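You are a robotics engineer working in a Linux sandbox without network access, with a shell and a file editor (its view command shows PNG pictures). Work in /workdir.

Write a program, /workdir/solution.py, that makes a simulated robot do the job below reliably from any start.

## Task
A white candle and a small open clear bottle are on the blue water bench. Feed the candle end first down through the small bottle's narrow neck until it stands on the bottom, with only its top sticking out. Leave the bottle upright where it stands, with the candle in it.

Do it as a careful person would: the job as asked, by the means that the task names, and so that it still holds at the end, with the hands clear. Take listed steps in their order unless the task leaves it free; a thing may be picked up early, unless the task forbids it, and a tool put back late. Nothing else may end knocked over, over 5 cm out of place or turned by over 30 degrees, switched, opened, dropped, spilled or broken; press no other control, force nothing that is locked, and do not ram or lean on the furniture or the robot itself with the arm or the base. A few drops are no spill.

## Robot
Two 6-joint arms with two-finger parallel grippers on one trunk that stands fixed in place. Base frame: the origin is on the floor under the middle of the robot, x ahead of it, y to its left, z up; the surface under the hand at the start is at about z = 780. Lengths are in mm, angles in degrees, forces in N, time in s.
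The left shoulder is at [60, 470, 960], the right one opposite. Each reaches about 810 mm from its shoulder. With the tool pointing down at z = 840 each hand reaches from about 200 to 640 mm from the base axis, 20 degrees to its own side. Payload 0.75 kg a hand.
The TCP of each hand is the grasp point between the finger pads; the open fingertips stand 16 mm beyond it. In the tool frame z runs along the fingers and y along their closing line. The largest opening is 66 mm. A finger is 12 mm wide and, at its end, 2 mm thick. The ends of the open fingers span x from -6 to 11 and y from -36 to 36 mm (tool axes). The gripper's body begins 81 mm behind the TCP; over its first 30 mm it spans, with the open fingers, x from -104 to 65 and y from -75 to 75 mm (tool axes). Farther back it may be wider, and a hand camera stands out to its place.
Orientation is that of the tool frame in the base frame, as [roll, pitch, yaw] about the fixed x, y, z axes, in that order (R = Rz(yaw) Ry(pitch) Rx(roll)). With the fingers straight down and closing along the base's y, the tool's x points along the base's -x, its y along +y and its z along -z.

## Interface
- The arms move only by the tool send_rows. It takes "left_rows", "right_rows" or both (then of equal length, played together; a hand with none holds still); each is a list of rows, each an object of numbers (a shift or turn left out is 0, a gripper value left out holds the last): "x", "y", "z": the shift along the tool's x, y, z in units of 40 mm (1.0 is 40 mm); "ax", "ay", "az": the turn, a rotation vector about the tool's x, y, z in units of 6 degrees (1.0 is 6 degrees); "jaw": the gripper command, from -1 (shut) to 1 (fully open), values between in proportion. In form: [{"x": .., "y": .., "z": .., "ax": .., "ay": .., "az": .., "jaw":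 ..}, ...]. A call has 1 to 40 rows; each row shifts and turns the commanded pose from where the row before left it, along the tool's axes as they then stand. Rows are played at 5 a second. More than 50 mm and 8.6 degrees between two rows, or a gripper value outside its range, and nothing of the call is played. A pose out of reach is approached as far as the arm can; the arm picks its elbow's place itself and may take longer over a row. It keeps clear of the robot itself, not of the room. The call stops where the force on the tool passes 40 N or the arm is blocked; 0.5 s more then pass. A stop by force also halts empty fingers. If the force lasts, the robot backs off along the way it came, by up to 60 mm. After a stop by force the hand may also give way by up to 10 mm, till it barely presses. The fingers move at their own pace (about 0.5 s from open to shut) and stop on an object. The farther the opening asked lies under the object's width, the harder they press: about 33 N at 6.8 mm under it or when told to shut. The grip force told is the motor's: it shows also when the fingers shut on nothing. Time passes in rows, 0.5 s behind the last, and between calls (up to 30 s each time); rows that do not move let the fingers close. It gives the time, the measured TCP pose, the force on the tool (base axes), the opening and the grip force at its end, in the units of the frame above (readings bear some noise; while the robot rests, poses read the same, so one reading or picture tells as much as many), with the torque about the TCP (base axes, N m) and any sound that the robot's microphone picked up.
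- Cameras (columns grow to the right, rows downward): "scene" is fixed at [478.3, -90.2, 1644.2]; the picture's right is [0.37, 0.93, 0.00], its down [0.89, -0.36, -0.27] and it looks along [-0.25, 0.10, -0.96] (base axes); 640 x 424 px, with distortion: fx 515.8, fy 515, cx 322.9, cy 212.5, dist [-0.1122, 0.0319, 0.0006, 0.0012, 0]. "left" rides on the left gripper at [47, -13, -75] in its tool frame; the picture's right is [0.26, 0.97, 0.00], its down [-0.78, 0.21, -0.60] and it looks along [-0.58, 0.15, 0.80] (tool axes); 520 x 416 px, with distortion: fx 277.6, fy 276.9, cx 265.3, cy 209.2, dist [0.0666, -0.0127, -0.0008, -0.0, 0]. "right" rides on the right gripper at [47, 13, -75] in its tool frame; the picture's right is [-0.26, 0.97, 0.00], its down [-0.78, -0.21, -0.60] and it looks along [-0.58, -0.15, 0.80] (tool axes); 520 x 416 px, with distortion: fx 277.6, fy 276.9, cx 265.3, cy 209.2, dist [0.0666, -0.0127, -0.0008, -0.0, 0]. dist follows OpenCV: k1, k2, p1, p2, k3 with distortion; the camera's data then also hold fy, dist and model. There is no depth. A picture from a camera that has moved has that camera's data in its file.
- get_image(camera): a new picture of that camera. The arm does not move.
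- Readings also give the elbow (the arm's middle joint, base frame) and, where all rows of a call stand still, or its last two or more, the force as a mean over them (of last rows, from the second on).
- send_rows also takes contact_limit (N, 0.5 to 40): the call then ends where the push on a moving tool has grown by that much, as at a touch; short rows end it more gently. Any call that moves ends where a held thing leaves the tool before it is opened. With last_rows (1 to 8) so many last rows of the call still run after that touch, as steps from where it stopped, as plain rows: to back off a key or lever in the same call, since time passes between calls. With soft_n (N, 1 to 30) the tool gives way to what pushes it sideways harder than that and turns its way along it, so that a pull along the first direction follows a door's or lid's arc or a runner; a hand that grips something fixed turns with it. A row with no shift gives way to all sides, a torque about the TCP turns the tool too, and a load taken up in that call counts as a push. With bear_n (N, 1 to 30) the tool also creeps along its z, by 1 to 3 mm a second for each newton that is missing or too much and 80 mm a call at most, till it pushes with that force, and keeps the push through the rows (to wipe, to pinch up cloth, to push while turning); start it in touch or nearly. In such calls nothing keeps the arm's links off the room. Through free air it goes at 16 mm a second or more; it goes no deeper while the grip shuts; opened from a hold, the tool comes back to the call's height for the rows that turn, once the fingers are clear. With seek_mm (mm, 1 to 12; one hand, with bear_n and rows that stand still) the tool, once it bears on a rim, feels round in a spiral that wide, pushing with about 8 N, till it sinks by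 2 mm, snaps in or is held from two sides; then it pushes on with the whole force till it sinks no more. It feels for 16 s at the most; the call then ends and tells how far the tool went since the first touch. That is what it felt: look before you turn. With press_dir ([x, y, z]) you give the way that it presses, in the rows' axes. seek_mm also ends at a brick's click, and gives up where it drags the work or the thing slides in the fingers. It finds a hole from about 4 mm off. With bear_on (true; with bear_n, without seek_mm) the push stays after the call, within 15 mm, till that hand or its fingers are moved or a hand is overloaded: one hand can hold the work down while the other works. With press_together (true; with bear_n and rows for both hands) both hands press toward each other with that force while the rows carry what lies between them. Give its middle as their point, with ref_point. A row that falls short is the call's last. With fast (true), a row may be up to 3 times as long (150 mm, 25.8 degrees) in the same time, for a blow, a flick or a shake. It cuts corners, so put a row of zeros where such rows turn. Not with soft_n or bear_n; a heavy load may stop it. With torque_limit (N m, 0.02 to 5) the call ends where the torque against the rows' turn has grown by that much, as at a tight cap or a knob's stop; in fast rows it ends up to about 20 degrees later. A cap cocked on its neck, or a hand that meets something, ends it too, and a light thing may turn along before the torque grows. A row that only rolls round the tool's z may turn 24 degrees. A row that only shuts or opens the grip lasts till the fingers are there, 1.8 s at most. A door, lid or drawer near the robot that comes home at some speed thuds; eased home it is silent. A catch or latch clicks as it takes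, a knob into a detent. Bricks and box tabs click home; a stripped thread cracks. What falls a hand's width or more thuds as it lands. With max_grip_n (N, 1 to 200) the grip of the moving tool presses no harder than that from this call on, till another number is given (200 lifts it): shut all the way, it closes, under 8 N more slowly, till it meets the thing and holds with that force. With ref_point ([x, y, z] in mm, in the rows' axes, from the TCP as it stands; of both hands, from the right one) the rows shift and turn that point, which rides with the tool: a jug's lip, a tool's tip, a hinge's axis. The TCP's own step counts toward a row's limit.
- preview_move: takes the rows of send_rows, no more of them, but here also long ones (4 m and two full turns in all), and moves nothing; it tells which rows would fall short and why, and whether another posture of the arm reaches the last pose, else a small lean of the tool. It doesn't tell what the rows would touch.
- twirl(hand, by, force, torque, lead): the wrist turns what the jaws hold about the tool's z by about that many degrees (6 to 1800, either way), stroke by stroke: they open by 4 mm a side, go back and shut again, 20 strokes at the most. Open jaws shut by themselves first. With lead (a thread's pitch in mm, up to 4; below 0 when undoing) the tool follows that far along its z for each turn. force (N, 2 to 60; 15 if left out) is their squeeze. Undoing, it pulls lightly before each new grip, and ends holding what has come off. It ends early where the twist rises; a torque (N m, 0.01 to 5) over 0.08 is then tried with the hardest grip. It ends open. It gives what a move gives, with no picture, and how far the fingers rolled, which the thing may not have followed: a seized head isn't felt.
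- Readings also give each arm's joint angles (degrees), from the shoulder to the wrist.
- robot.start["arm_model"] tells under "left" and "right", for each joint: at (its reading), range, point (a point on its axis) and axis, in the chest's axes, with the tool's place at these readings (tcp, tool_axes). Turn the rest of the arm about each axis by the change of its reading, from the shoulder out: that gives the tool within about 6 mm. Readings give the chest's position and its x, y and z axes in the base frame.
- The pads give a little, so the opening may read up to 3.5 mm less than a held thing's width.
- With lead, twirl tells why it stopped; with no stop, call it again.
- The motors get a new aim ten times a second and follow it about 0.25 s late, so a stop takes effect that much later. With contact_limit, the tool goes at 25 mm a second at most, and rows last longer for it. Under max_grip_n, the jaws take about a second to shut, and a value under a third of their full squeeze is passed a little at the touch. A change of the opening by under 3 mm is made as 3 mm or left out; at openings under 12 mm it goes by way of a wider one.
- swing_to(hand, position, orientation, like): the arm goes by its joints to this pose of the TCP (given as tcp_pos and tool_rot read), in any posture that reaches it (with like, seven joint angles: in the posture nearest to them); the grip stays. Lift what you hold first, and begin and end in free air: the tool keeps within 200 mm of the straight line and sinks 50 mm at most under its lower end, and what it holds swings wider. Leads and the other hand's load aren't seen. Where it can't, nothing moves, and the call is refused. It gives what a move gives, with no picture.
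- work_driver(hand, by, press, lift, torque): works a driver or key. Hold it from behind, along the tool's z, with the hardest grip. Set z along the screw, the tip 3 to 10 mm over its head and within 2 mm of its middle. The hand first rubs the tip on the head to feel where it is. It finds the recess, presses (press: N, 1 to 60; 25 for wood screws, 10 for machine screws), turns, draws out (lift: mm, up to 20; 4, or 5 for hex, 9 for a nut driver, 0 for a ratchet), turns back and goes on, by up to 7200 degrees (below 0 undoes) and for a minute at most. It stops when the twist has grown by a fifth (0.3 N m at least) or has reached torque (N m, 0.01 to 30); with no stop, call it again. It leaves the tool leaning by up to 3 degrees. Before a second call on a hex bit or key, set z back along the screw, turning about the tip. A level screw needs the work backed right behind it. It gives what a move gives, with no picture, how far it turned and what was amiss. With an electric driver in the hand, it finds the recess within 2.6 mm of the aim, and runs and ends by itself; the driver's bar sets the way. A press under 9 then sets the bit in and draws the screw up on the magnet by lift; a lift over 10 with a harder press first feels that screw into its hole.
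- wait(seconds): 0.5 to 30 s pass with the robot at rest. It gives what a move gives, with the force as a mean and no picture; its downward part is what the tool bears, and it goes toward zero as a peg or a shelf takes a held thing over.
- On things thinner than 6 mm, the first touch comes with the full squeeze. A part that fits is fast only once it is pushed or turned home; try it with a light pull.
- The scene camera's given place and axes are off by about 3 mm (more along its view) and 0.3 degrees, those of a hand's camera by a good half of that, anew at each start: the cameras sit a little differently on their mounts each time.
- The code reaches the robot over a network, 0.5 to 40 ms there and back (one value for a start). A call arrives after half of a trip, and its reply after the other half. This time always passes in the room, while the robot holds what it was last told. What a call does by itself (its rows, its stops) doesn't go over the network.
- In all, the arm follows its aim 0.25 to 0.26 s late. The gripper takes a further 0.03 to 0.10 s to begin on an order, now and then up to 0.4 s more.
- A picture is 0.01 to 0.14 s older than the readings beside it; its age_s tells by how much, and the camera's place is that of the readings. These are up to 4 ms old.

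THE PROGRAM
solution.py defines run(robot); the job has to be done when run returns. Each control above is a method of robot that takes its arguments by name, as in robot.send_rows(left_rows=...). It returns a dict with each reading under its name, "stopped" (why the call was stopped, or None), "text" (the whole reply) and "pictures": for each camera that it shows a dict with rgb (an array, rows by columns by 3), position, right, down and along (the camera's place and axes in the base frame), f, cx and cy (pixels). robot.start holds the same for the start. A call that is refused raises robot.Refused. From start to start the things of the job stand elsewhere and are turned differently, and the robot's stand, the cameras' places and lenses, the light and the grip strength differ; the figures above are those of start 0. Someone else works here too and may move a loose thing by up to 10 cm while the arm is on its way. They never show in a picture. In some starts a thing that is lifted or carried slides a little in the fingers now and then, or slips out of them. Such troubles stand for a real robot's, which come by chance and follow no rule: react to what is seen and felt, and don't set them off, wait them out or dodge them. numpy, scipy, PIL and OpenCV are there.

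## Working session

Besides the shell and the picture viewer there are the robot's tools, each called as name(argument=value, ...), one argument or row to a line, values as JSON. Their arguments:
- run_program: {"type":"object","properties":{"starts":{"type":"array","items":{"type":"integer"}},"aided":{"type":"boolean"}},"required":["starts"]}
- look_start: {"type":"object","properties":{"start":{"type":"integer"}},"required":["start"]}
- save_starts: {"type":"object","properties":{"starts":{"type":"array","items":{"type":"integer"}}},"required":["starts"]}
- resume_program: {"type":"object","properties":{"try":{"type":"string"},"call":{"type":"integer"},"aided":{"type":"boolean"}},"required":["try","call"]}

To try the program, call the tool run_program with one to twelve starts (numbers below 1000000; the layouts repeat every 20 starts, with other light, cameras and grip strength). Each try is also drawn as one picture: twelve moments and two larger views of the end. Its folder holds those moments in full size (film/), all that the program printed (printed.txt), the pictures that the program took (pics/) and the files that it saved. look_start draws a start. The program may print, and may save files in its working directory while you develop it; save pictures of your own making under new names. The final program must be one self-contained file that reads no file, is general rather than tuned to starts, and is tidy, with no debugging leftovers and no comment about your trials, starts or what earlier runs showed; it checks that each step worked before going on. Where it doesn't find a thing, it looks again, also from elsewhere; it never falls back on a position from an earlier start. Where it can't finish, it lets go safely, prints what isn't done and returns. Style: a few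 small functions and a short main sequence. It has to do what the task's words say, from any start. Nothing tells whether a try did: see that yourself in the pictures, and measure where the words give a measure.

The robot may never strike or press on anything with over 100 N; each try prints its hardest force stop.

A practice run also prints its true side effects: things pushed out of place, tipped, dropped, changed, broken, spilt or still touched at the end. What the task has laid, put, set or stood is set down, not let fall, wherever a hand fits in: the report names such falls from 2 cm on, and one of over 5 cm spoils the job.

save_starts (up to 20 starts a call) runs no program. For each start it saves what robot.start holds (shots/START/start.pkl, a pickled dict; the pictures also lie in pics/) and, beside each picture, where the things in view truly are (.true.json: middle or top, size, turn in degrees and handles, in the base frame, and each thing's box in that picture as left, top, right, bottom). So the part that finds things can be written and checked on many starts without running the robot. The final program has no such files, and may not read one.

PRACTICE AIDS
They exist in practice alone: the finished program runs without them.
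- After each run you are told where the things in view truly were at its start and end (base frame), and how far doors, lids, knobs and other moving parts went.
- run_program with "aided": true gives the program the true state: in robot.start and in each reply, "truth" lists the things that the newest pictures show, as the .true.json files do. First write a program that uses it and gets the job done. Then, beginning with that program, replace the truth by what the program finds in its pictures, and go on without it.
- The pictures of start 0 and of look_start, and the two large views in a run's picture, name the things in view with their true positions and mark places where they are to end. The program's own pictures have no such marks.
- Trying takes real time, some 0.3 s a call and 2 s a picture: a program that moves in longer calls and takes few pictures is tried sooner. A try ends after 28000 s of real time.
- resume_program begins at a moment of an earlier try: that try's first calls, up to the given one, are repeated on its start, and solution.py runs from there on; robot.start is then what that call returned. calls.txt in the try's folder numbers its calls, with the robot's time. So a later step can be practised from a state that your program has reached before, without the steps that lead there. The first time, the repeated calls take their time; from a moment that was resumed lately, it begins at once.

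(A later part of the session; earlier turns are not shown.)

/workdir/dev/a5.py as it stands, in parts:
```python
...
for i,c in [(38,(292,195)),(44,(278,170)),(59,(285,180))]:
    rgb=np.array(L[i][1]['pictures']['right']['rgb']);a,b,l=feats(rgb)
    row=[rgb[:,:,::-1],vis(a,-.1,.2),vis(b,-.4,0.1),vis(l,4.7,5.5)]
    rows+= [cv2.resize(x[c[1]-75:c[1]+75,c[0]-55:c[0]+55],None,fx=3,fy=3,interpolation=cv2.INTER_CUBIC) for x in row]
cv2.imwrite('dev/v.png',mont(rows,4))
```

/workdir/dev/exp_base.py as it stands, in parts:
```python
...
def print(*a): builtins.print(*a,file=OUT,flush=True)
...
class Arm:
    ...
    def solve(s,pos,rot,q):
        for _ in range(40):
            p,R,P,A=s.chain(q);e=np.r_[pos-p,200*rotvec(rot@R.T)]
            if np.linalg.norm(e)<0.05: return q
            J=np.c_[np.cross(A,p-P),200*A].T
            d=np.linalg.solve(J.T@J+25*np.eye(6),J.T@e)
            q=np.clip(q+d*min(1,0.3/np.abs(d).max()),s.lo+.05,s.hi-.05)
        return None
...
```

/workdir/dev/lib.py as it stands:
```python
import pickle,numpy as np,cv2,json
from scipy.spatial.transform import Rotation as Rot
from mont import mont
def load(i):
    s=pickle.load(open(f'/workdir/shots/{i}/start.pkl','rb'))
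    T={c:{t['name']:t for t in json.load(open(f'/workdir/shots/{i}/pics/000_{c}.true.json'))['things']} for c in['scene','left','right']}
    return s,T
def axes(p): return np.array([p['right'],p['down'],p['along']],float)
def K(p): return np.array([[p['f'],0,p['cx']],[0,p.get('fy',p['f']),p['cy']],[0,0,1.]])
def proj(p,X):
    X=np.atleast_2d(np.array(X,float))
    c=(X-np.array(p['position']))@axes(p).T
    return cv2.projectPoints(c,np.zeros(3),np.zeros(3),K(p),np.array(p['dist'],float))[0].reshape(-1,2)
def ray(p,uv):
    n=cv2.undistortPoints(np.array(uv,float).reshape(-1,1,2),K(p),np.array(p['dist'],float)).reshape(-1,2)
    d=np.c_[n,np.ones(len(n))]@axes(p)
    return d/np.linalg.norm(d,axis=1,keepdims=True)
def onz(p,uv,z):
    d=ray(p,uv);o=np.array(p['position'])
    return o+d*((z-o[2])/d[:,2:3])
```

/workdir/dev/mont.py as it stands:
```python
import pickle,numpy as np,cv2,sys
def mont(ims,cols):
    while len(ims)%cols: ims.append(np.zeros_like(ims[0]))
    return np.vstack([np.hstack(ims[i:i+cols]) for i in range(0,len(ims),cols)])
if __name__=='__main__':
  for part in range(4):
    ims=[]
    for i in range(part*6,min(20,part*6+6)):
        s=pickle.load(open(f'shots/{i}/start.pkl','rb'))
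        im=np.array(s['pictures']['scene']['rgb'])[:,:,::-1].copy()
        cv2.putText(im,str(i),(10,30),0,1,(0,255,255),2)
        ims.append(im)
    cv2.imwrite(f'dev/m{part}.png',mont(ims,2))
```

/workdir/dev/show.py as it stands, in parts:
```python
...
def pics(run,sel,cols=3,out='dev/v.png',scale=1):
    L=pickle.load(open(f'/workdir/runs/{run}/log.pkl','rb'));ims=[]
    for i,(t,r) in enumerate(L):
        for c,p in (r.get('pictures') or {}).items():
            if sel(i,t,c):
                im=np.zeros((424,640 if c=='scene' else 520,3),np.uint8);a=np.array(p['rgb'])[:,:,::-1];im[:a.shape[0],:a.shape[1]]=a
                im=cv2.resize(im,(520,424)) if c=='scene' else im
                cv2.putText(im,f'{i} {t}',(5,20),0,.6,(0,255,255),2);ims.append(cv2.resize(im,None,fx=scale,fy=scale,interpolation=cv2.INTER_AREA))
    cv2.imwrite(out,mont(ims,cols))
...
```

run_program(
  starts=[1,3,5,6,7,8,9,10,12,13,16,19],
  aided=true,
)

```text
start 1: the program ran to its end; ended at 59 s after 53 calls; force stops 1, the hardest at 40 N; side effects: school bottle tipped; school bottle was pushed out of place; picture: runs/007_start1/film.png
truly, at the start (base frame, mm): candle middle [420.0, 120.0, 789.0], turned 0.0 degrees; school bottle top [399.0, -67.0, 784.0], turned -41.0 degrees; school water bottle middle [399.0, -67.0, 860.0], turned -41.0 degrees; catch basin middle [520.0, 370.0, 815.0], turned 134.0 degrees; bottle cap middle [400.0, -220.0, 788.0], turned -90.0 degrees; urn tap lever middle [535.0, -290.0, 953.0], turned to 0.0 degrees (shut 0.0, open 60.0); bottled water with its pump middle [707.0, 40.0, 960.0], turned -90.0 degrees; urn heat dial middle [582.0, -230.0, 831.0], turned to 180.0 degrees (shut 180.0, open 0.0); bucket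 riser middle [750.0, 370.0, 870.0], turned -90.0 degrees
truly, at the end (base frame, mm): candle middle [495.0, -166.0, 801.0], turned -148.0 degrees; school bottle top [430.0, -74.0, 812.0], turned -148.0 degrees; urn tap lever middle [535.0, -290.0, 953.0], turned to 0.0 degrees (shut 0.0, open 60.0); bottle cap middle [400.0, -220.0, 788.0], turned -90.0 degrees; school water bottle middle [474.0, -136.0, 811.0], turned -148.0 degrees; urn heat dial middle [582.0, -230.0, 831.0], turned to 180.0 degrees (shut 180.0, open 0.0); urn middle [665.0, -290.0, 975.0], turned -90.0 degrees; bottled water with its pump middle [707.0, 40.0, 960.0], turned -90.0 degrees
truly, parts that move: urn tap lever turns from 0 (shut) to 60 (open) degrees: 0 at the start, 0 to 0 on the way, 0 at the end; urn heat dial turns from 180 (shut) to 0 (open) degrees: 180 at the start, 180 to 180 on the way, 180 at the end; hand-wash bucket tap turns from 0 (shut) to 90 (open) degrees: 0 at the start, 0 to 0 on the way, 0 at the end

start 3: the program ran to its end; ended at 59 s after 52 calls; force stops 0; side effects: none; picture: runs/007_start3/film.png
truly, at the start (base frame, mm): candle middle [420.0, 120.0, 789.0], turned 0.0 degrees; school bottle top [402.0, -97.0, 784.0], turned -100.0 degrees; school water bottle middle [402.0, -97.0, 860.0], turned -100.0 degrees; urn tap lever middle [535.0, -290.0, 953.0], turned to 0.0 degrees (shut 0.0, open 60.0); hand-wash bucket tap middle [595.0, 370.0, 1009.0], turned to 0.0 degrees (shut 0.0, open 90.0); bottle cap middle [400.0, -220.0, 788.0], turned -90.0 degrees; catch basin middle [520.0, 370.0, 815.0], turned 134.0 degrees; urn heat dial middle [582.0, -230.0, 831.0], turned to 180.0 degrees (shut 180.0, open 0.0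); bottled water with its pump middle [707.0, 40.0, 960.0], turned -90.0 degrees; hand-wash bucket middle [727.0, 370.0, 1080.0], turned -90.0 degrees; blue drinking cup middle [421.0, 570.0, 833.0], turned -12.0 degrees; bucket riser middle [750.0, 370.0, 870.0], turned -90.0 degrees; urn middle [665.0, -290.0, 975.0], turned -90.0 degrees
truly, at the end (base frame, mm): candle middle [396.0, -98.0, 884.0], turned 10.0 degrees; school bottle top [402.0, -98.0, 784.0], turned -102.0 degrees; urn tap lever middle [535.0, -290.0, 953.0], turned to 0.0 degrees (shut 0.0, open 60.0); school water bottle middle [402.0, -98.0, 860.0], turned -102.0 degrees; bottle cap middle [400.0, -220.0, 788.0], turned -90.0 degrees; urn heat dial middle [582.0, -230.0, 831.0], turned to 180.0 degrees (shut 180.0, open 0.0); urn middle [665.0, -290.0, 975.0], turned -90.0 degrees; bottled water with its pump middle [707.0, 40.0, 960.0], turned -90.0 degrees
truly, parts that move: urn tap lever turns from 0 (shut) to 60 (open) degrees: 0 at the start, 0 to 0 on the way, 0 at the end; hand-wash bucket tap turns from 0 (shut) to 90 (open) degrees: 0 at the start, 0 to 0 on the way, 0 at the end; urn heat dial turns from 180 (shut) to 0 (open) degrees: 180 at the start, 180 to 180 on the way, 180 at the end; water treatment plunger slides from 0 (shut) to 16 (open) mm: -0 at the start, -0 to -0 on the way, -0 at the end

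start 5: the program ran to its end; ended at 22 s after 20 calls; force stops 0; side effects: none; picture: runs/007_start5/film.png
truly, at the start (base frame, mm): candle middle [320.0, 70.0, 789.0], turned 0.0 degrees; school bottle top [337.0, -138.0, 784.0], turned -63.0 degrees; school water bottle middle [337.0, -138.0, 860.0], turned -63.0 degrees; bottle cap middle [300.0, -270.0, 788.0], turned -90.0 degrees; urn heat dial middle [482.0, -280.0, 831.0], turned to 180.0 degrees (shut 180.0, open 0.0); hand-wash bucket tap middle [495.0, 320.0, 1009.0], turned to 0.0 degrees (shut 0.0, open 90.0); catch basin middle [420.0, 320.0, 815.0], turned 134.0 degrees; urn middle [565.0, -340.0, 975.0], turned -90.0 degrees; bottled water with its pump middle [607.0, -10.0, 960.0], turned -90.0 degrees; hand-wash bucket middle [627.0, 320.0, 1080.0], turned -90.0 degrees; bucket riser middle [650.0, 320.0, 870.0], turned -90.0 degrees; blue drinking cup middle [321.0, 520.0, 833.0], turned -12.0 degrees
truly, at the end (base frame, mm): candle middle [313.0, 74.0, 789.0], turned -2.0 degrees; school bottle top [337.0, -138.0, 784.0], turned -63.0 degrees; school water bottle middle [337.0, -138.0, 860.0], turned -63.0 degrees; urn tap lever middle [435.0, -340.0, 953.0], turned to 0.0 degrees (shut 0.0, open 60.0); bottle cap middle [300.0, -270.0, 788.0], turned -90.0 degrees; catch basin middle [420.0, 320.0, 815.0], turned 134.0 degrees; bottled water with its pump middle [607.0, -10.0, 960.0], turned -90.0 degrees; urn heat dial middle [482.0, -280.0, 831.0], turned to 180.0 degrees (shut 180.0, open 0.0); hand-wash bucket tap middle [495.0, 320.0, 1009.0], turned to 0.0 degrees (shut 0.0, open 90.0); urn middle [565.0, -340.0, 975.0], turned -90.0 degrees
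truly, parts that move: urn heat dial turns from 180 (shut) to 0 (open) degrees: 180 at the start, 180 to 180 on the way, 180 at the end; hand-wash bucket tap turns from 0 (shut) to 90 (open) degrees: 0 at the start, 0 to 0 on the way, 0 at the end; urn tap lever turns from 0 (shut) to 60 (open) degrees: 0 at the start, 0 to 0 on the way, 0 at the end

start 6: the program ran to its end; ended at 21 s after 20 calls; force stops 0; side effects: none; picture: runs/007_start6/film.png
truly, at the start (base frame, mm): candle middle [370.0, 120.0, 789.0], turned 0.0 degrees; school bottle top [383.0, -97.0, 784.0], turned 70.0 degrees; school water bottle middle [383.0, -97.0, 860.0], turned 70.0 degrees; urn tap lever middle [485.0, -290.0, 953.0], turned to 0.0 degrees (shut 0.0, open 60.0); bottle cap middle [350.0, -220.0, 788.0], turned -90.0 degrees; urn heat dial middle [532.0, -230.0, 831.0], turned to 180.0 degrees (shut 180.0, open 0.0); hand-wash bucket tap middle [545.0, 370.0, 1009.0], turned to 0.0 degrees (shut 0.0, open 90.0); catch basin middle [470.0, 370.0, 815.0], turned 134.0 degrees; bottled water with its pump middle [657.0, 40.0, 960.0], turned -90.0 degrees; urn lid middle [641.0, -290.0, 1187.0], turned -90.0 degrees; urn middle [615.0, -290.0, 975.0], turned -90.0 degrees; hand-wash bucket middle [677.0, 370.0, 1080.0], turned -90.0 degrees
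truly, at the end (base frame, mm): candle middle [365.0, 129.0, 789.0], turned 0.0 degrees; school bottle top [383.0, -97.0, 784.0], turned 70.0 degrees; school water bottle middle [383.0, -97.0, 860.0], turned 70.0 degrees; urn tap lever middle [485.0, -290.0, 953.0], turned to 0.0 degrees (shut 0.0, open 60.0); bottle cap middle [350.0, -220.0, 788.0], turned -90.0 degrees; catch basin middle [470.0, 370.0, 815.0], turned 134.0 degrees; bottled water with its pump middle [657.0, 40.0, 960.0], turned -90.0 degrees; urn heat dial middle [532.0, -230.0, 831.0], turned to 180.0 degrees (shut 180.0, open 0.0); hand-wash bucket tap middle [545.0, 370.0, 1009.0], turned to 0.0 degrees (shut 0.0, open 90.0); urn lid middle [641.0, -290.0, 1187.0], turned -90.0 degrees
truly, parts that move: urn tap lever turns from 0 (shut) to 60 (open) degrees: 0 at the start, 0 to 0 on the way, 0 at the end; urn heat dial turns from 180 (shut) to 0 (open) degrees: 180 at the start, 180 to 180 on the way, 180 at the end; hand-wash bucket tap turns from 0 (shut) to 90 (open) degrees: 0 at the start, 0 to 0 on the way, 0 at the end

start 7: the program ran to its end; ended at 59 s after 53 calls; force stops 0; side effects: none; picture: runs/007_start7/film.png
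truly, at the start (base frame, mm): candle middle [370.0, 120.0, 789.0], turned 0.0 degrees; school bottle top [365.0, -93.0, 784.0], turned -83.0 degrees; school water bottle middle [365.0, -93.0, 860.0], turned -83.0 degrees; urn tap lever middle [485.0, -290.0, 953.0], turned to 0.0 degrees (shut 0.0, open 60.0); bottle cap middle [350.0, -220.0, 788.0], turned -90.0 degrees; hand-wash bucket tap middle [545.0, 370.0, 1009.0], turned to 0.0 degrees (shut 0.0, open 90.0); catch basin middle [470.0, 370.0, 815.0], turned 134.0 degrees; urn heat dial middle [532.0, -230.0, 831.0], turned to 180.0 degrees (shut 180.0, open 0.0); bottled water with its pump middle [657.0, 40.0, 960.0], turned -90.0 degrees; urn lid middle [641.0, -290.0, 1187.0], turned -90.0 degrees; hand-wash bucket middle [677.0, 370.0, 1080.0], turned -90.0 degrees
truly, at the end (base frame, mm): candle middle [358.0, -87.0, 884.0], turned 35.0 degrees; urn tap lever middle [485.0, -290.0, 953.0], turned to 0.0 degrees (shut 0.0, open 60.0); school water bottle middle [362.0, -92.0, 860.0], turned -83.0 degrees; bottle cap middle [350.0, -220.0, 788.0], turned -90.0 degrees; urn heat dial middle [532.0, -230.0, 831.0], turned to 180.0 degrees (shut 180.0, open 0.0); urn lid middle [641.0, -290.0, 1187.0], turned -90.0 degrees; bottled water with its pump middle [657.0, 40.0, 960.0], turned -90.0 degrees; urn middle [615.0, -290.0, 975.0], turned -90.0 degrees
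truly, parts that move: urn tap lever turns from 0 (shut) to 60 (open) degrees: 0 at the start, 0 to 0 on the way, 0 at the end; hand-wash bucket tap turns from 0 (shut) to 90 (open) degrees: 0 at the start, 0 to 0 on the way, 0 at the end; urn heat dial turns from 180 (shut) to 0 (open) degrees: 180 at the start, 180 to 180 on the way, 180 at the end; water treatment plunger slides from 0 (shut) to 16 (open) mm: -0 at the start, -0 to -0 on the way, -0 at the end

start 8: the program ran to its end; ended at 61 s after 52 calls; force stops 0; side effects: school bottle was pushed out of place; picture: runs/007_start8/film.png
truly, at the start (base frame, mm): candle middle [320.0, 120.0, 789.0], turned 0.0 degrees; school bottle top [330.0, -103.0, 784.0], turned 20.0 degrees; school water bottle middle [330.0, -103.0, 860.0], turned 20.0 degrees; hand-wash bucket tap middle [495.0, 370.0, 1009.0], turned to 0.0 degrees (shut 0.0, open 90.0); bottle cap middle [300.0, -220.0, 788.0], turned -90.0 degrees; catch basin middle [420.0, 370.0, 815.0], turned 134.0 degrees; urn heat dial middle [482.0, -230.0, 831.0], turned to 180.0 degrees (shut 180.0, open 0.0); bottled water with its pump middle [607.0, 40.0, 960.0], turned -90.0 degrees; urn lid middle [591.0, -290.0, 1187.0], turned -90.0 degrees; hand-wash bucket middle [627.0, 370.0, 1080.0], turned -90.0 degrees; bucket riser middle [650.0, 370.0, 870.0], turned -90.0 degrees; urn middle [565.0, -290.0, 975.0], turned -90.0 degrees; blue drinking cup middle [321.0, 570.0, 833.0], turned -12.0 degrees
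truly, at the end (base frame, mm): candle middle [336.0, -84.0, 884.0], turned 34.0 degrees; school bottle top [341.0, -80.0, 784.0], turned -143.0 degrees; urn tap lever middle [435.0, -290.0, 953.0], turned to 0.0 degrees (shut 0.0, open 60.0); school water bottle middle [340.0, -80.0, 860.0], turned -143.0 degrees; bottle cap middle [300.0, -220.0, 788.0], turned -90.0 degrees; urn heat dial middle [482.0, -230.0, 831.0], turned to 180.0 degrees (shut 180.0, open 0.0); urn lid middle [591.0, -290.0, 1187.0], turned -90.0 degrees; bottled water with its pump middle [607.0, 40.0, 960.0], turned -90.0 degrees; urn middle [565.0, -290.0, 975.0], turned -90.0 degrees; hand-wash bucket tap middle [495.0, 370.0, 1009.0], turned to 0.0 degrees (shut 0.0, open 90.0)
truly, parts that move: hand-wash bucket tap turns from 0 (shut) to 90 (open) degrees: 0 at the start, 0 to 0 on the way, 0 at the end; urn heat dial turns from 180 (shut) to 0 (open) degrees: 180 at the start, 180 to 180 on the way, 180 at the end; urn tap lever turns from 0 (shut) to 60 (open) degrees: 0 at the start, 0 to 0 on the way, 0 at the end; water treatment plunger slides from 0 (shut) to 16 (open) mm: -0 at the start, -0 to -0 on the way, -0 at the end

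start 9: the program ran to its end; ended at 60 s after 52 calls; force stops 0; side effects: none; picture: runs/007_start9/film.png
truly, at the start (base frame, mm): candle middle [370.0, 120.0, 789.0], turned 0.0 degrees; school bottle top [369.0, -93.0, 784.0], turned -132.0 degrees; school water bottle middle [369.0, -93.0, 860.0], turned -132.0 degrees; urn tap lever middle [485.0, -290.0, 953.0], turned to 0.0 degrees (shut 0.0, open 60.0); bottle cap middle [350.0, -220.0, 788.0], turned -90.0 degrees; urn heat dial middle [532.0, -230.0, 831.0], turned to 180.0 degrees (shut 180.0, open 0.0); catch basin middle [470.0, 370.0, 815.0], turned 134.0 degrees; bottled water with its pump middle [657.0, 40.0, 960.0], turned -90.0 degrees
truly, at the end (base frame, mm): candle middle [367.0, -99.0, 884.0], turned -25.0 degrees; school bottle top [370.0, -94.0, 784.0], turned -130.0 degrees; urn tap lever middle [485.0, -290.0, 953.0], turned to 0.0 degrees (shut 0.0, open 60.0); school water bottle middle [370.0, -94.0, 860.0], turned -130.0 degrees; bottle cap middle [350.0, -220.0, 788.0], turned -90.0 degrees; urn heat dial middle [532.0, -230.0, 831.0], turned to 180.0 degrees (shut 180.0, open 0.0); bottled water with its pump middle [657.0, 40.0, 960.0], turned -90.0 degrees; urn middle [615.0, -290.0, 975.0], turned -90.0 degrees; hand-wash bucket tap middle [545.0, 370.0, 1009.0], turned to 0.0 degrees (shut 0.0, open 90.0)
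truly, parts that move: urn tap lever turns from 0 (shut) to 60 (open) degrees: 0 at the start, 0 to 0 on the way, 0 at the end; urn heat dial turns from 180 (shut) to 0 (open) degrees: 180 at the start, 180 to 180 on the way, 180 at the end; water treatment plunger slides from 0 (shut) to 16 (open) mm: -0 at the start, -0 to -0 on the way, -0 at the end; hand-wash bucket tap turns from 0 (shut) to 90 (open) degrees: 0 at the start, 0 to 0 on the way, 0 at the end

start 10: the program ran to its end; ended at 59 s after 53 calls; force stops 0; side effects: none; picture: runs/007_start10/film.png
truly, at the start (base frame, mm): candle middle [420.0, 120.0, 789.0], turned 0.0 degrees; school bottle top [407.0, -142.0, 784.0], turned 8.0 degrees; school water bottle middle [407.0, -142.0, 860.0], turned 8.0 degrees; bottle cap middle [400.0, -220.0, 788.0], turned -90.0 degrees; urn tap lever middle [535.0, -290.0, 953.0], turned to 0.0 degrees (shut 0.0, open 60.0); catch basin middle [520.0, 370.0, 815.0], turned 134.0 degrees; bottled water with its pump middle [707.0, 40.0, 960.0], turned -90.0 degrees; urn heat dial middle [582.0, -230.0, 831.0], turned to 180.0 degrees (shut 180.0, open 0.0)
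truly, at the end (base frame, mm): candle middle [405.0, -140.0, 884.0], turned 8.0 degrees; school bottle top [407.0, -142.0, 784.0], turned 8.0 degrees; urn tap lever middle [535.0, -290.0, 953.0], turned to 0.0 degrees (shut 0.0, open 60.0); school water bottle middle [407.0, -142.0, 860.0], turned 8.0 degrees; bottle cap middle [400.0, -220.0, 788.0], turned -90.0 degrees; urn heat dial middle [582.0, -230.0, 831.0], turned to 180.0 degrees (shut 180.0, open 0.0); urn lid middle [691.0, -290.0, 1187.0], turned -90.0 degrees; urn middle [665.0, -290.0, 975.0], turned -90.0 degrees; bottled water with its pump middle [707.0, 40.0, 960.0], turned -90.0 degrees
truly, parts that move: urn tap lever turns from 0 (shut) to 60 (open) degrees: 0 at the start, 0 to 0 on the way, 0 at the end; urn heat dial turns from 180 (shut) to 0 (open) degrees: 180 at the start, 180 to 180 on the way, 180 at the end

start 12: the program ran to its end; ended at 75 s after 68 calls; force stops 0; side effects: none; picture: runs/007_start12/film.png
truly, at the start (base frame, mm): candle middle [370.0, 70.0, 789.0], turned 0.0 degrees; school bottle top [393.0, -102.0, 784.0], turned -141.0 degrees; school water bottle middle [393.0, -102.0, 860.0], turned -141.0 degrees; bottle cap middle [350.0, -270.0, 788.0], turned -90.0 degrees; urn heat dial middle [532.0, -280.0, 831.0], turned to 180.0 degrees (shut 180.0, open 0.0); hand-wash bucket tap middle [545.0, 320.0, 1009.0], turned to 0.0 degrees (shut 0.0, open 90.0); catch basin middle [470.0, 320.0, 815.0], turned 134.0 degrees; bottled water with its pump middle [657.0, -10.0, 960.0], turned -90.0 degrees; urn middle [615.0, -340.0, 975.0], turned -90.0 degrees; hand-wash bucket middle [677.0, 320.0, 1080.0], turned -90.0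 degrees; bucket riser middle [700.0, 320.0, 870.0], turned -90.0 degrees; blue drinking cup middle [371.0, 520.0, 833.0], turned -12.0 degrees
truly, at the end (base frame, mm): candle middle [393.0, -95.0, 884.0], turned 11.0 degrees; school bottle top [393.0, -102.0, 784.0], turned -141.0 degrees; urn tap lever middle [485.0, -340.0, 953.0], turned to 0.0 degrees (shut 0.0, open 60.0); school water bottle middle [393.0, -102.0, 860.0], turned -141.0 degrees; bottle cap middle [350.0, -270.0, 788.0], turned -90.0 degrees; urn heat dial middle [532.0, -280.0, 831.0], turned to 180.0 degrees (shut 180.0, open 0.0); bottled water with its pump middle [657.0, -10.0, 960.0], turned -90.0 degrees; urn middle [615.0, -340.0, 975.0], turned -90.0 degrees; hand-wash bucket tap middle [545.0, 320.0, 1009.0], turned to 0.0 degrees (shut 0.0, open 90.0)
truly, parts that move: urn heat dial turns from 180 (shut) to 0 (open) degrees: 180 at the start, 180 to 180 on the way, 180 at the end; hand-wash bucket tap turns from 0 (shut) to 90 (open) degrees: 0 at the start, 0 to 0 on the way, 0 at the end; urn tap lever turns from 0 (shut) to 60 (open) degrees: 0 at the start, 0 to 0 on the way, 0 at the end; water treatment plunger slides from 0 (shut) to 16 (open) mm: -0 at the start, -0 to -0 on the way, -0 at the end

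start 13: the program ran to its end; ended at 61 s after 53 calls; force stops 0; side effects: none; picture: runs/007_start13/film.png
truly, at the start (base frame, mm): candle middle [370.0, 120.0, 789.0], turned 0.0 degrees; school bottle top [341.0, -105.0, 784.0], turned -122.0 degrees; urn tap lever middle [485.0, -290.0, 953.0], turned to 0.0 degrees (shut 0.0, open 60.0); school water bottle middle [341.0, -105.0, 860.0], turned -122.0 degrees; bottle cap middle [350.0, -220.0, 788.0], turned -90.0 degrees; urn heat dial middle [532.0, -230.0, 831.0], turned to 180.0 degrees (shut 180.0, open 0.0); urn middle [615.0, -290.0, 975.0], turned -90.0 degrees; urn lid middle [641.0, -290.0, 1187.0], turned -90.0 degrees; bottled water with its pump middle [657.0, 40.0, 960.0], turned -90.0 degrees; catch basin middle [470.0, 370.0, 815.0], turned 134.0 degrees
truly, at the end (base frame, mm): candle middle [350.0, -121.0, 884.0], turned 6.0 degrees; school bottle top [351.0, -117.0, 784.0], turned -124.0 degrees; urn tap lever middle [485.0, -290.0, 953.0], turned to 0.0 degrees (shut 0.0, open 60.0); school water bottle middle [351.0, -117.0, 860.0], turned -124.0 degrees; bottle cap middle [350.0, -220.0, 788.0], turned -90.0 degrees; urn heat dial middle [532.0, -230.0, 831.0], turned to 180.0 degrees (shut 180.0, open 0.0); urn lid middle [641.0, -290.0, 1187.0], turned -90.0 degrees; urn middle [615.0, -290.0, 975.0], turned -90.0 degrees; bottled water with its pump middle [657.0, 40.0, 960.0], turned -90.0 degrees
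truly, parts that move: urn tap lever turns from 0 (shut) to 60 (open) degrees: 0 at the start, 0 to 0 on the way, 0 at the end; urn heat dial turns from 180 (shut) to 0 (open) degrees: 180 at the start, 180 to 180 on the way, 180 at the end

start 16: the program ran to its end; ended at 75 s after 68 calls; force stops 0; side effects: none; picture: runs/007_start16/film.png
truly, at the start (base frame, mm): candle middle [370.0, 170.0, 789.0], turned 0.0 degrees; school bottle top [343.0, 15.0, 784.0], turned 20.0 degrees; hand-wash bucket tap middle [545.0, 420.0, 1009.0], turned to 0.0 degrees (shut 0.0, open 90.0); catch basin middle [470.0, 420.0, 815.0], turned 134.0 degrees; school water bottle middle [343.0, 15.0, 860.0], turned 20.0 degrees; hand-wash bucket middle [677.0, 420.0, 1080.0], turned -90.0 degrees; urn tap lever middle [485.0, -240.0, 953.0], turned to 0.0 degrees (shut 0.0, open 60.0); bottle cap middle [350.0, -170.0, 788.0], turned -90.0 degrees; bucket riser middle [700.0, 420.0, 870.0], turned -90.0 degrees; blue drinking cup middle [371.0, 620.0, 833.0], turned -12.0 degrees; urn heat dial middle [532.0, -180.0, 831.0], turned to 180.0 degrees (shut 180.0, open 0.0); bottled water with its pump middle [657.0, 90.0, 960.0], turned -90.0 degrees; urn middle [615.0, -240.0, 975.0], turned -90.0 degrees; water filter middle [661.0, 760.0, 995.0], turned -90.0 degrees
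truly, at the end (base frame, mm): candle middle [347.0, 7.0, 884.0], turned -17.0 degrees; urn tap lever middle [485.0, -240.0, 953.0], turned to 0.0 degrees (shut 0.0, open 60.0); school water bottle middle [343.0, 6.0, 860.0], turned 19.0 degrees; bottle cap middle [350.0, -170.0, 788.0], turned -90.0 degrees; urn heat dial middle [532.0, -180.0, 831.0], turned to 180.0 degrees (shut 180.0, open 0.0); bottled water with its pump middle [657.0, 90.0, 960.0], turned -90.0 degrees; urn middle [615.0, -240.0, 975.0], turned -90.0 degrees; hand-wash bucket tap middle [545.0, 420.0, 1009.0], turned to 0.0 degrees (shut 0.0, open 90.0)
truly, parts that move: hand-wash bucket tap turns from 0 (shut) to 90 (open) degrees: 0 at the start, 0 to 0 on the way, 0 at the end; urn tap lever turns from 0 (shut) to 60 (open) degrees: 0 at the start, 0 to 0 on the way, 0 at the end; urn heat dial turns from 180 (shut) to 0 (open) degrees: 180 at the start, 180 to 180 on the way, 180 at the end

start 19: the program ran to its end; ended at 21 s after 20 calls; force stops 0; side effects: none; picture: runs/007_start19/film.png
truly, at the start (base frame, mm): candle middle [420.0, 120.0, 789.0], turned 0.0 degrees; school bottle top [426.0, -150.0, 784.0], turned 177.0 degrees; school water bottle middle [426.0, -150.0, 860.0], turned 177.0 degrees; urn tap lever middle [535.0, -290.0, 953.0], turned to 0.0 degrees (shut 0.0, open 60.0); bottle cap middle [400.0, -220.0, 788.0], turned -90.0 degrees; urn heat dial middle [582.0, -230.0, 831.0], turned to 180.0 degrees (shut 180.0, open 0.0); hand-wash bucket tap middle [595.0, 370.0, 1009.0], turned to 0.0 degrees (shut 0.0, open 90.0); catch basin middle [520.0, 370.0, 815.0], turned 134.0 degrees; bottled water with its pump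 middle [707.0, 40.0, 960.0], turned -90.0 degrees; urn middle [665.0, -290.0, 975.0], turned -90.0 degrees
truly, at the end (base frame, mm): candle middle [394.0, 121.0, 789.0], turned 1.0 degrees; school bottle top [426.0, -150.0, 784.0], turned 177.0 degrees; school water bottle middle [426.0, -150.0, 860.0], turned 177.0 degrees; bottle cap middle [400.0, -220.0, 788.0], turned -90.0 degrees; urn tap lever middle [535.0, -290.0, 953.0], turned to 0.0 degrees (shut 0.0, open 60.0); catch basin middle [520.0, 370.0, 815.0], turned 134.0 degrees; bottled water with its pump middle [707.0, 40.0, 960.0], turned -90.0 degrees; urn heat dial middle [582.0, -230.0, 831.0], turned to 180.0 degrees (shut 180.0, open 0.0); hand-wash bucket tap middle [595.0, 370.0, 1009.0], turned to 0.0 degrees (shut 0.0, open 90.0)
truly, parts that move: urn tap lever turns from 0 (shut) to 60 (open) degrees: 0 at the start, 0 to 0 on the way, 0 at the end; urn heat dial turns from 180 (shut) to 0 (open) degrees: 180 at the start, 180 to 180 on the way, 180 at the end; hand-wash bucket tap turns from 0 (shut) to 90 (open) degrees: 0 at the start, 0 to 0 on the way, 0 at the end
```

```bash
cd /workdir; for s in 5 6 19; do echo == $s; tail -n +7 runs/007_start$s/out.txt | sed -e "s/, ('school water.*//" -e 's/ rot \[.*\] w/ w/' | cut -c1-150; done
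```

```text
== 5
7 pic left hover [('candle', [320.0, 70.0, 789.0], 0.0, 90)
8 880 left t 12.0 [320.   0. 880.] errs [3.1 0.8 1. ] w 66.1 q [ 60.8  41.9  60.1  -0.2  78.  151.1]
9 pic left hover [('candle', [320.0, 70.0, 789.0], 0.0, 90)
10 jaw 50.0 0.0 [323.4  -0.5 881.1] None
11 830 left t 14.4 [320.   0. 830.] errs [-3.2  0.9 -0.2] w 50.0 q [ 61.3  45.   64.6   0.   70.9 151. ]
12 pic left hover [('candle', [320.0, 70.0, 789.0], 0.0, 90)
13 815 left t 15.5 [320.   0. 815.] errs [-1.  -0.5  0.1] w 50.0 q [ 61.2  46.1  65.5   0.   68.2 151. ]
14 touch left t 17.7 [319.   -0.5 786. ] errs [0.6 1.4 9.9] w 49.5 q [ 61.1  47.5  66.7   0.   65.4 151.2]
15 pic left down [('candle', [320.0, 70.0, 789.0], 0.0, 90)
16 jaw 19.4 32.6 [319.8   0.1 795.8] None
17 pic left shut [('candle', [318.0, 70.0, 789.0], -1.0, 90)
STOP stopped in row 7 (left hand): the held thing left the tool; the commanded pose is now the measured one
18 lift left t 21.5 [310.  20. 900.] errs [-0.9  1.6 -9.6] w 0.0 q [ 61.   36.4  68.3   0.   76.3 150.8]
19 pic left held [('candle', [313.0, 74.0, 789.0], -2.0, 90)
20 pic scene lost [('candle', [313.0, 74.0, 789.0], -2.0, 90)
== 6
7 pic left hover [('candle', [370.0, 120.0, 789.0], 0.0, 90)
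8 880 left t 12.0 [370.  50. 880.] errs [1.4 0.1 1.3] w 65.9 q [ 53.4  38.   67.2   0.   74.4 143.5]
9 pic left hover [('candle', [370.0, 120.0, 789.0], 0.0, 90)
10 jaw 50.0 0.0 [371.3  49.4 881.1] None
11 830 left t 14.5 [370.  50. 830.] errs [-0.5  0.2  0.2] w 50.0 q [ 53.5  41.8  70.5   0.2  67.7 143.4]
12 pic left hover [('candle', [370.0, 120.0, 789.0], 0.0, 90)
13 815 left t 15.6 [370.  50. 815.] errs [-1.2  0.5 -0.2] w 50.0 q [ 53.7  43.   71.5  -0.1  65.6 143.4]
14 touch left t 17.7 [368.8  50.5 786. ] errs [ 1.  -0.8 10.7] w 51.0 q [ 53.6  44.8  71.8  -0.1  63.4 143.1]
15 pic left down [('candle', [370.0, 120.0, 789.0], 0.0, 90)
16 jaw 19.9 19.8 [364.5  47.6 796.4] None
17 pic left shut [('candle', [366.0, 120.0, 789.0], -2.0, 90)
STOP stopped in row 6 (left hand): the held thing left the tool; the commanded pose is now the measured one
18 lift left t 21.4 [360.  70. 900.] errs [  1.7   1.4 -16.8] w 0.0 q [ 53.1  33.4  74.9  -0.5  71.6 143.9]
19 pic left held [('candle', [365.0, 129.0, 789.0], 0.0, 90)
20 pic scene lost [('candle', [365.0, 129.0, 789.0], 0.0, 90)
== 19
7 pic left hover [('candle', [420.0, 120.0, 789.0], 0.0, 90)
8 880 left t 12.0 [420.  50. 880.] errs [-0.5  1.2  0.1] w 66.0 q [ 49.4  45.8  53.1  -0.2  81.4 139.4]
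9 pic left hover [('candle', [420.0, 120.0, 789.0], 0.0, 90)
10 jaw 50.2 0.1 [419.8  49.6 879.7] None
11 830 left t 14.3 [420.  50. 830.] errs [-0.8  1.6  1.1] w 50.2 q [ 49.4  48.6  57.5  -0.1  74.3 139.4]
12 pic left hover [('candle', [420.0, 120.0, 789.0], 0.0, 90)
13 815 left t 15.4 [420.  50. 815.] errs [ 0.9 -0.4 -1.4] w 50.2 q [ 49.4  50.1  57.9   0.   71.8 139.3]
14 touch left t 17.5 [420.9  49.6 786. ] errs [ 0.6 -0.3  9.2] w 49.2 q [ 49.4  51.7  58.7  -0.1  69.2 139.7]
15 pic left down [('candle', [420.0, 120.0, 789.0], 0.0, 90)
16 jaw 19.5 33.7 [423.2  49.3 795.1] None
17 pic left shut [('candle', [417.0, 120.0, 789.0], 2.0, 90)
STOP stopped in row 7 (left hand): the held thing left the tool; the commanded pose is now the measured one
18 lift left t 21.4 [410.  70. 900.] errs [-2.5  1.2 -9.6] w 0.0 q [ 48.8  39.7  62.4   0.4  78.4 138.7]
19 pic left held [('candle', [394.0, 121.0, 789.0], 1.0, 90)
20 pic scene lost [('candle', [394.0, 121.0, 789.0], 1.0, 90)
```

```bash
cd /workdir; cat > dev/a6.py <<'E'
from lib import *
ims=[]
for s in (5,6,19):
    L=pickle.load(open(f'runs/007_start{s}/log.pkl','rb'))
    P=[(i,t,r['pictures']['left']) for i,(t,r) in enumerate(L) if t.startswith('pic left')][-4:]
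    for i,t,p in P:
        im=np.array(p['rgb'])[:,:,::-1].copy();cv2.putText(im,f'{s}: {i} {t}',(5,20),0,.7,(0,255,255),2);ims.append(cv2.resize(im,None,fx=.65,fy=.65,interpolation=cv2.INTER_AREA))
cv2.imwrite('dev/v.png',mont(ims,4))
E
python3 dev/a6.py
```

```text
(no output)
```

View /workdir/dev/v.png

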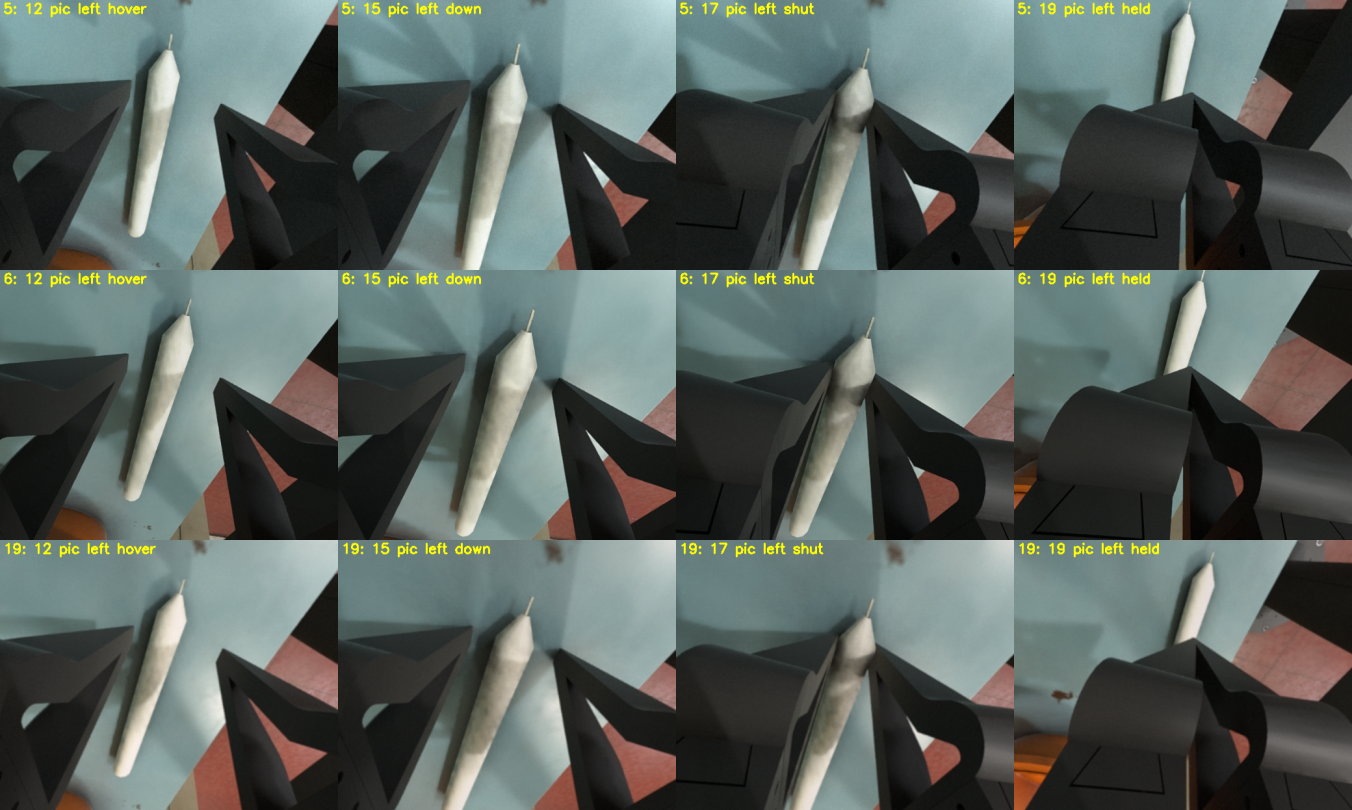

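```bash
cd /workdir; cat > dev/a7.py <<'E'
from lib import *
np.set_printoptions(precision=2,suppress=True,linewidth=170,formatter={'float':lambda x:f'{x:5.2f}'})
def ch(rgb):
    l=np.log(cv2.GaussianBlur(rgb.astype(np.float32),(0,0),0.7)+4);return np.dstack([l[...,0]-l[...,1],l[...,1]-l[...,2],l[...,1]])
A={'bench':[],'bottle':[],'candle':[],'local':[]}
for i in range(20):
    s,T=load(i)
    for c in ['scene','right','left']:
        p=s['pictures'][c];rgb=np.array(p['rgb']);C=ch(rgb);H,W=C.shape[:2]
        m=(C[...,0]<-.12)&(np.abs(C[...,1])<.2)&(C[...,2]>4.5);bench=np.median(C[m],0);A['bench'].append(bench)
        for n,k in(('school water bottle','bottle'),('candle','candle')):
            t=T[c].get(n)
            if not t or 'box' not in t: continue
            b=t['box'];u,v=(b[0]+b[2])//2,(b[1]+b[3])//2
            if b[0]<8 or b[1]<8 or b[2]>W-8 or b[3]>H-8: continue
            r=1 if k=='candle' else 10
            x=np.median(C[v-r:v+r+1,u-r:u+r+1].reshape(-1,3),0)
            if x[2]<4.7 or (k=='candle' and x[0]<-.15): continue
            A[k].append(np.r_[x,x-bench])
            if k=='bottle':
                box=np.zeros_like(m);box[b[1]-8:b[3]+8,b[0]-8:b[2]+8]=1;box[b[1]:b[3],b[0]:b[2]]=0
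                A['local'].append(x-np.median(C[box&m],0))
for k,v in A.items():
    v=np.array(v);print(k,len(v));print(np.percentile(v,[0,10,50,90,100],axis=0))
E
python3 dev/a7.py
```

```text
bench 60
[[-0.28 -0.06  4.83]
 [-0.24 -0.02  4.91]
 [-0.21  0.01  5.02]
 [-0.17  0.03  5.13]
 [-0.15  0.04  5.19]]
bottle 33
[[-0.21  0.01  5.01  0.03  0.06  0.09]
 [-0.19  0.05  5.14  0.04  0.07  0.12]
 [-0.15  0.08  5.23  0.05  0.08  0.18]
 [-0.12  0.11  5.33  0.09  0.09  0.29]
 [-0.10  0.14  5.42  0.10  0.09  0.36]]
candle 33
[[-0.04 -0.00  5.25  0.18  0.03  0.31]
 [-0.02  0.02  5.36  0.19  0.04  0.39]
 [ 0.01  0.07  5.48  0.21  0.06  0.48]
 [ 0.03  0.09  5.55  0.23  0.08  0.53]
 [ 0.04  0.11  5.56  0.27  0.08  0.56]]
local 33
[[ 0.03  0.06  0.02]
 [ 0.04  0.07  0.06]
 [ 0.06  0.09  0.12]
 [ 0.08  0.10  0.29]
 [ 0.09  0.10  0.38]]
```

```bash
cd /workdir; cat > dev/see.py <<'E'
import cv2
import numpy as np
from scipy.ndimage import map_coordinates
from scipy.spatial.transform import Rotation
UP = np.array([0.0, 0.0, 1.0])
BENCH = 780.0
CANDLE = np.array([[0, 0], [0, 10], [173, 10], [191, 2.5], [191, 0]], float)
BOTTLE = np.array([[0, 0], [0, 33], [110, 33], [138, 21], [160, 21], [160, 0]], float)

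def unit(v):
    return np.asarray(v, float) / np.linalg.norm(v, axis=-1, keepdims=True)

def turn(vector):
    return Rotation.from_rotvec(vector).as_matrix()

class View:
    def __init__(self, picture):
        self.eye = np.array(picture["position"], float)
        self.axes = np.array([picture[k] for k in ("right", "down", "along")], float)
        self.focal = np.array([picture["f"], picture.get("fy", picture["f"])])
        self.centre = np.array([picture["cx"], picture["cy"]])
        self.dist = np.array(picture.get("dist", np.zeros(5)), float)
        self.rgb = np.asarray(picture["rgb"])
        r, g, b = np.log(cv2.GaussianBlur(np.float32(picture["rgb"]), (0, 0), 0.8) + 4).transpose(2, 0, 1)
        red, yellow = r - g, g - b
        blue = (red < -0.12) & (red > -0.4) & (np.abs(yellow) < 0.12) & (g > 4.5)
        cast = np.median([red[blue], yellow[blue]], axis=1) if blue.mean() > 0.03 else (-0.21, 0.01)
        red, yellow, lit = red - cast[0], yellow - cast[1], np.clip((g - 4.1) / 0.4, 0, 1)
        self.wax = lit * np.exp(-((red - 0.21) / 0.13) ** 2 - ((yellow - 0.07) / 0.18) ** 2)
        self.glass = lit * np.exp(-((red - 0.055) / 0.11) ** 2 - ((yellow - 0.085) / 0.06) ** 2)

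    def project(self, points):
        c = (points - self.eye) @ self.axes.T
        xy = c[..., :2] / np.maximum(c[..., 2:], 1)
        r2 = np.minimum((xy ** 2).sum(-1, keepdims=True), 2)
        k1, k2, p1, p2, k3 = self.dist
        p = np.array([p2, p1])
        xy = xy * (1 + r2 * (k1 + r2 * (k2 + r2 * k3)) + 2 * (xy @ p)[..., None]) + r2 * p
        return xy * self.focal + self.centre

    def sample(self, layer, points):
        uv = self.project(points)
        return map_coordinates(getattr(self, layer), [uv[..., 1], uv[..., 0]], order=1, cval=np.nan)

    def on_level(self, pixels, height):
        flat = cv2.undistortPoints(((np.reshape(pixels, (-1, 1, 2)) - self.centre) / self.focal), np.eye(3), self.dist)
        rays = np.c_[flat[:, 0], np.ones(len(flat))] @ self.axes
        return self.eye + rays * (height - self.eye[2]) / np.minimum(rays[:, 2:], -0.05)


def outline(profile, base, axis, eye):
    """Points and outward normals on the silhouette of a round thing, as seen from the eye."""
    along = (eye - base) @ axis
    across = eye - base - along * axis
    off, u = np.linalg.norm(across), unit(across)
    v = np.cross(axis, u)
    steps = np.diff(profile, axis=0)
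    faces = unit(np.c_[-steps[:, 1], steps[:, 0]])
    points, tangents = [], []
    for (s, r), step, (ns, nr) in zip(profile, steps, faces):
        cos = (r * nr - (along - s) * ns) / (off * nr) if nr else 2
        for side in (-1, 1) if abs(cos) < 1 else ():
            ray = cos * u + side * np.sqrt(1 - cos ** 2) * v
            k = np.arange(2, step[0], 4)[:, None] / step[0]
            points.append(base + (s + k * step[0]) * axis + (r + k * step[1]) * ray)
            tangents.append(side * (0 * k + step[0] * axis + step[1] * ray))
    for (s, r), before, after in zip(profile[1:], faces, faces[1:]):
        angle = np.linspace(0, 2 * np.pi, int(20 * r ** 0.4), endpoint=False)[:, None]
        ray = np.cos(angle) * u + np.sin(angle) * v
        facing = [(along - s) * ns + (off * np.cos(angle[:, 0]) - r) * nr > 0 for ns, nr in (before, after)]
        edge = (facing[0] != facing[1]) & (before[0] < after[0])
        points.append((base + s * axis + r * ray)[edge])
        tangents.append((np.cross(axis, ray) * np.where(facing[0], -1, 1)[:, None])[edge])
    points, tangents = np.vstack(points), np.vstack(tangents)
    return points, unit(np.cross(points - eye, tangents))


def edges(view, layer, points, normals, reach):
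    """How far (pixels) outside each outline point the layer falls most steeply, and by how much."""
    pixel = np.linalg.norm(points - view.eye, axis=1) / view.focal[0]
    t = np.arange(-reach - 2.5, reach + 2.6, 0.5)
    line = view.sample(layer, points[:, None] + (normals * pixel[:, None])[:, None] * t[:, None])
    fall = np.nan_to_num(line[:, :-10] - line[:, 10:]) + np.nan_to_num(line[:, 3:-7] - line[:, 7:-3])
    peak = fall.max(1, keepdims=True)
    near = np.abs(np.arange(fall.shape[1]) - fall.argmax(1)[:, None]) < 5
    weight = np.maximum(fall - 0.7 * peak, 0) * near + 1e-9
    return weight @ t[5:-5] / weight.sum(1), np.where(np.isnan(line[:, len(t) // 2]), np.nan, peak[:, 0] / 2), pixel


def fit(views, layer, profile, base, axis, pivot, spread):
    """Shifts and turns a round thing about the pivot until its outline lies on the edges in the views."""
    sigma = np.r_[np.broadcast_to(spread[0], 3), np.radians(np.broadcast_to(spread[1], 3))]
    random, mean, width = np.random.default_rng(0), np.zeros(6), sigma
    shapes = [[a[::2] for a in outline(profile, base, axis, view.eye)] for view in views]
    for gap in (6, 5, 4, 3):
        tries = mean + random.normal(size=(700, 6)) * width
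        rots, score = turn(tries[:, 3:]).transpose(0, 2, 1), -0.008 * ((tries / sigma) ** 2).sum(1)
        for view, (points, normals) in zip(views, shapes):
            step = np.minimum(gap * np.linalg.norm(points - view.eye, axis=1) / view.focal[0], profile[1, 1])[:, None] * normals
            inner, outer = (view.sample(layer, (points + k * step - pivot) @ rots + pivot + tries[:, None, :3]) for k in (-1, 1))
            score += np.nan_to_num(inner - outer).mean(1)
        best = tries[np.argsort(-score)[:25]]
        mean, width = best[0], 0.7 * best.std(0) + 0.03 * sigma
    x = mean
    for reach in (8, 6, 4, 3, 3):
        rot, centre = turn(x[3:]), pivot + x[:3]
        rows, gaps, shares = [], [], []
        for view in views:
            points, normals = outline(profile, rot @ (base - pivot) + centre, rot @ axis, view.eye)
            gap, strength, pixel = edges(view, layer, points, normals, reach)
            found = strength > 0.2
            rows.append((np.c_[normals, np.cross(points - centre, normals)] / pixel[:, None])[found])
            gaps.append(gap[found])
            shares.append((found & (np.abs(gap) < 1.5)).sum() / max(np.isfinite(strength).sum(), len(gap) / 2))
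        rows, gaps, change = np.vstack(rows), np.concatenate(gaps), np.zeros(6)
        for _ in range(4):
            weighted = rows.T / (1 + ((gaps - rows @ change) / (reach / 3)) ** 2)
            change = np.linalg.solve(weighted @ rows + np.diag(sigma ** -2), weighted @ gaps - x / sigma ** 2)
        x = x + change
    rot = turn(x[3:])
    return rot @ (base - pivot) + pivot + x[:3], rot @ axis, rot, min(shares)
E
cat > dev/dbg.py <<'E'
from lib import *
from see import *
np.set_printoptions(precision=1,suppress=True,linewidth=170)
def log(run): return pickle.load(open(f'/workdir/runs/{run}/log.pkl','rb'))
def tr(r,n):
    for t in r.get('truth') or []:
        if t['name']==n: return t
def draw(view,items,size=300,text='',layer=None):
    P=[outline(pr,b,a,view.eye) for pr,b,a in items];uv=np.vstack([view.project(p) for p,n in P])
    uv=np.clip(uv,0,view.rgb.shape[1::-1]);c=(uv.min(0)+uv.max(0))/2;k=size/((uv.max(0)-uv.min(0)).max()+30)
    M=np.array([[k,0,size/2-k*c[0]],[0,k,size/2-k*c[1]]])
    src=view.rgb[:,:,::-1] if layer is None else cv2.cvtColor(np.uint8(255*getattr(view,layer)),cv2.COLOR_GRAY2BGR)
    im=cv2.warpAffine(np.ascontiguousarray(src),M,(size,size),flags=cv2.INTER_CUBIC)
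    for p,n in P:
        for q in view.project(p)*k+M[:,2]: cv2.circle(im,tuple(np.int32(np.clip(q,-999,999)*16)),12,(0,0,255),-1,cv2.LINE_AA,4)
    cv2.putText(im,text,(3,14),0,.5,(0,255,255),1);return im
E
cat > dev/a8.py <<'E'
from dbg import *
import time
ims=[]
for s in (3,5,6,10):
    L=log(f'007_start{s}')
    for i,(t,r) in enumerate(L):
        if t=='pic left hover' and i>8 or t=='pic right survey' or (t=='pic right A' and i<33):
            v=View(list(r['pictures'].values())[0]);t0=time.time()
            if 'left' in t:
                c=np.array(tr(r,'candle')['centre']);b,a,R,q=fit([v],'wax',CANDLE,c+[0,100,0],np.array([0,-1.,0]),v.eye+60*v.axes[2],(6,4));pr=CANDLE
            else:
                c=np.array(tr(r,'school water bottle')['centre']);b,a,R,q=fit([v],'glass',BOTTLE,c-[0,0,80],UP,v.eye+60*v.axes[2],(6,4));pr=BOTTLE
            print(s,i,t,b,a*57.3,round(q,2),round(time.time()-t0,2));ims.append(draw(v,[(pr,b,a)],330,f'{s} {i} {q:.2f}'))
cv2.imwrite('dev/v.png',mont(ims,5))
E
python3 dev/a8.py
```

```text
3 5 pic right survey [388.9 -90.1 771.8] [ 4.  -1.9 57.1] 0.5 0.06
3 9 pic left hover [418.1 209.3 794.1] [  0.4 -57.3   0.5] 0.97 0.05
3 12 pic left hover [418.6 210.7 791.4] [  0.5 -57.3  -0.3] 0.94 0.05
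3 28 pic right A [ 395.7 -109.6  761.1] [ 3.2  0.6 57.2] 0.99 0.06
5 5 pic right survey [ 351.3 -144.6  769.8] [-1.5  1.5 57.3] 0.61 0.06
5 9 pic left hover [317.3 168.9 803. ] [  3.  -57.1  -3.7] 0.97 0.05
5 12 pic left hover [316.1 168.4 801.8] [  2.7 -57.1  -4.3] 0.95 0.05
6 5 pic right survey [ 390.7 -104.5  775.7] [-1.8  1.7 57.2] 0.49 0.06
6 9 pic left hover [375.2 211.3 798.7] [ -1.6 -57.3  -1.4] 0.97 0.05
6 12 pic left hover [375.5 211.8 796.2] [ -1.7 -57.2  -1.9] 0.95 0.05
10 5 pic right survey [ 413.9 -148.8  780.3] [-1.5  1.4 57.3] 0.14 0.06
10 9 pic left hover [426.3 211.2 798.1] [ -1.8 -57.2  -2.1] 0.96 0.05
10 12 pic left hover [425.8 211.7 795.7] [ -2.  -57.2  -2.7] 0.89 0.05
10 29 pic right A [ 409.3 -153.1  765.3] [ 1.9 -0.5 57.3] 0.99 0.06
```

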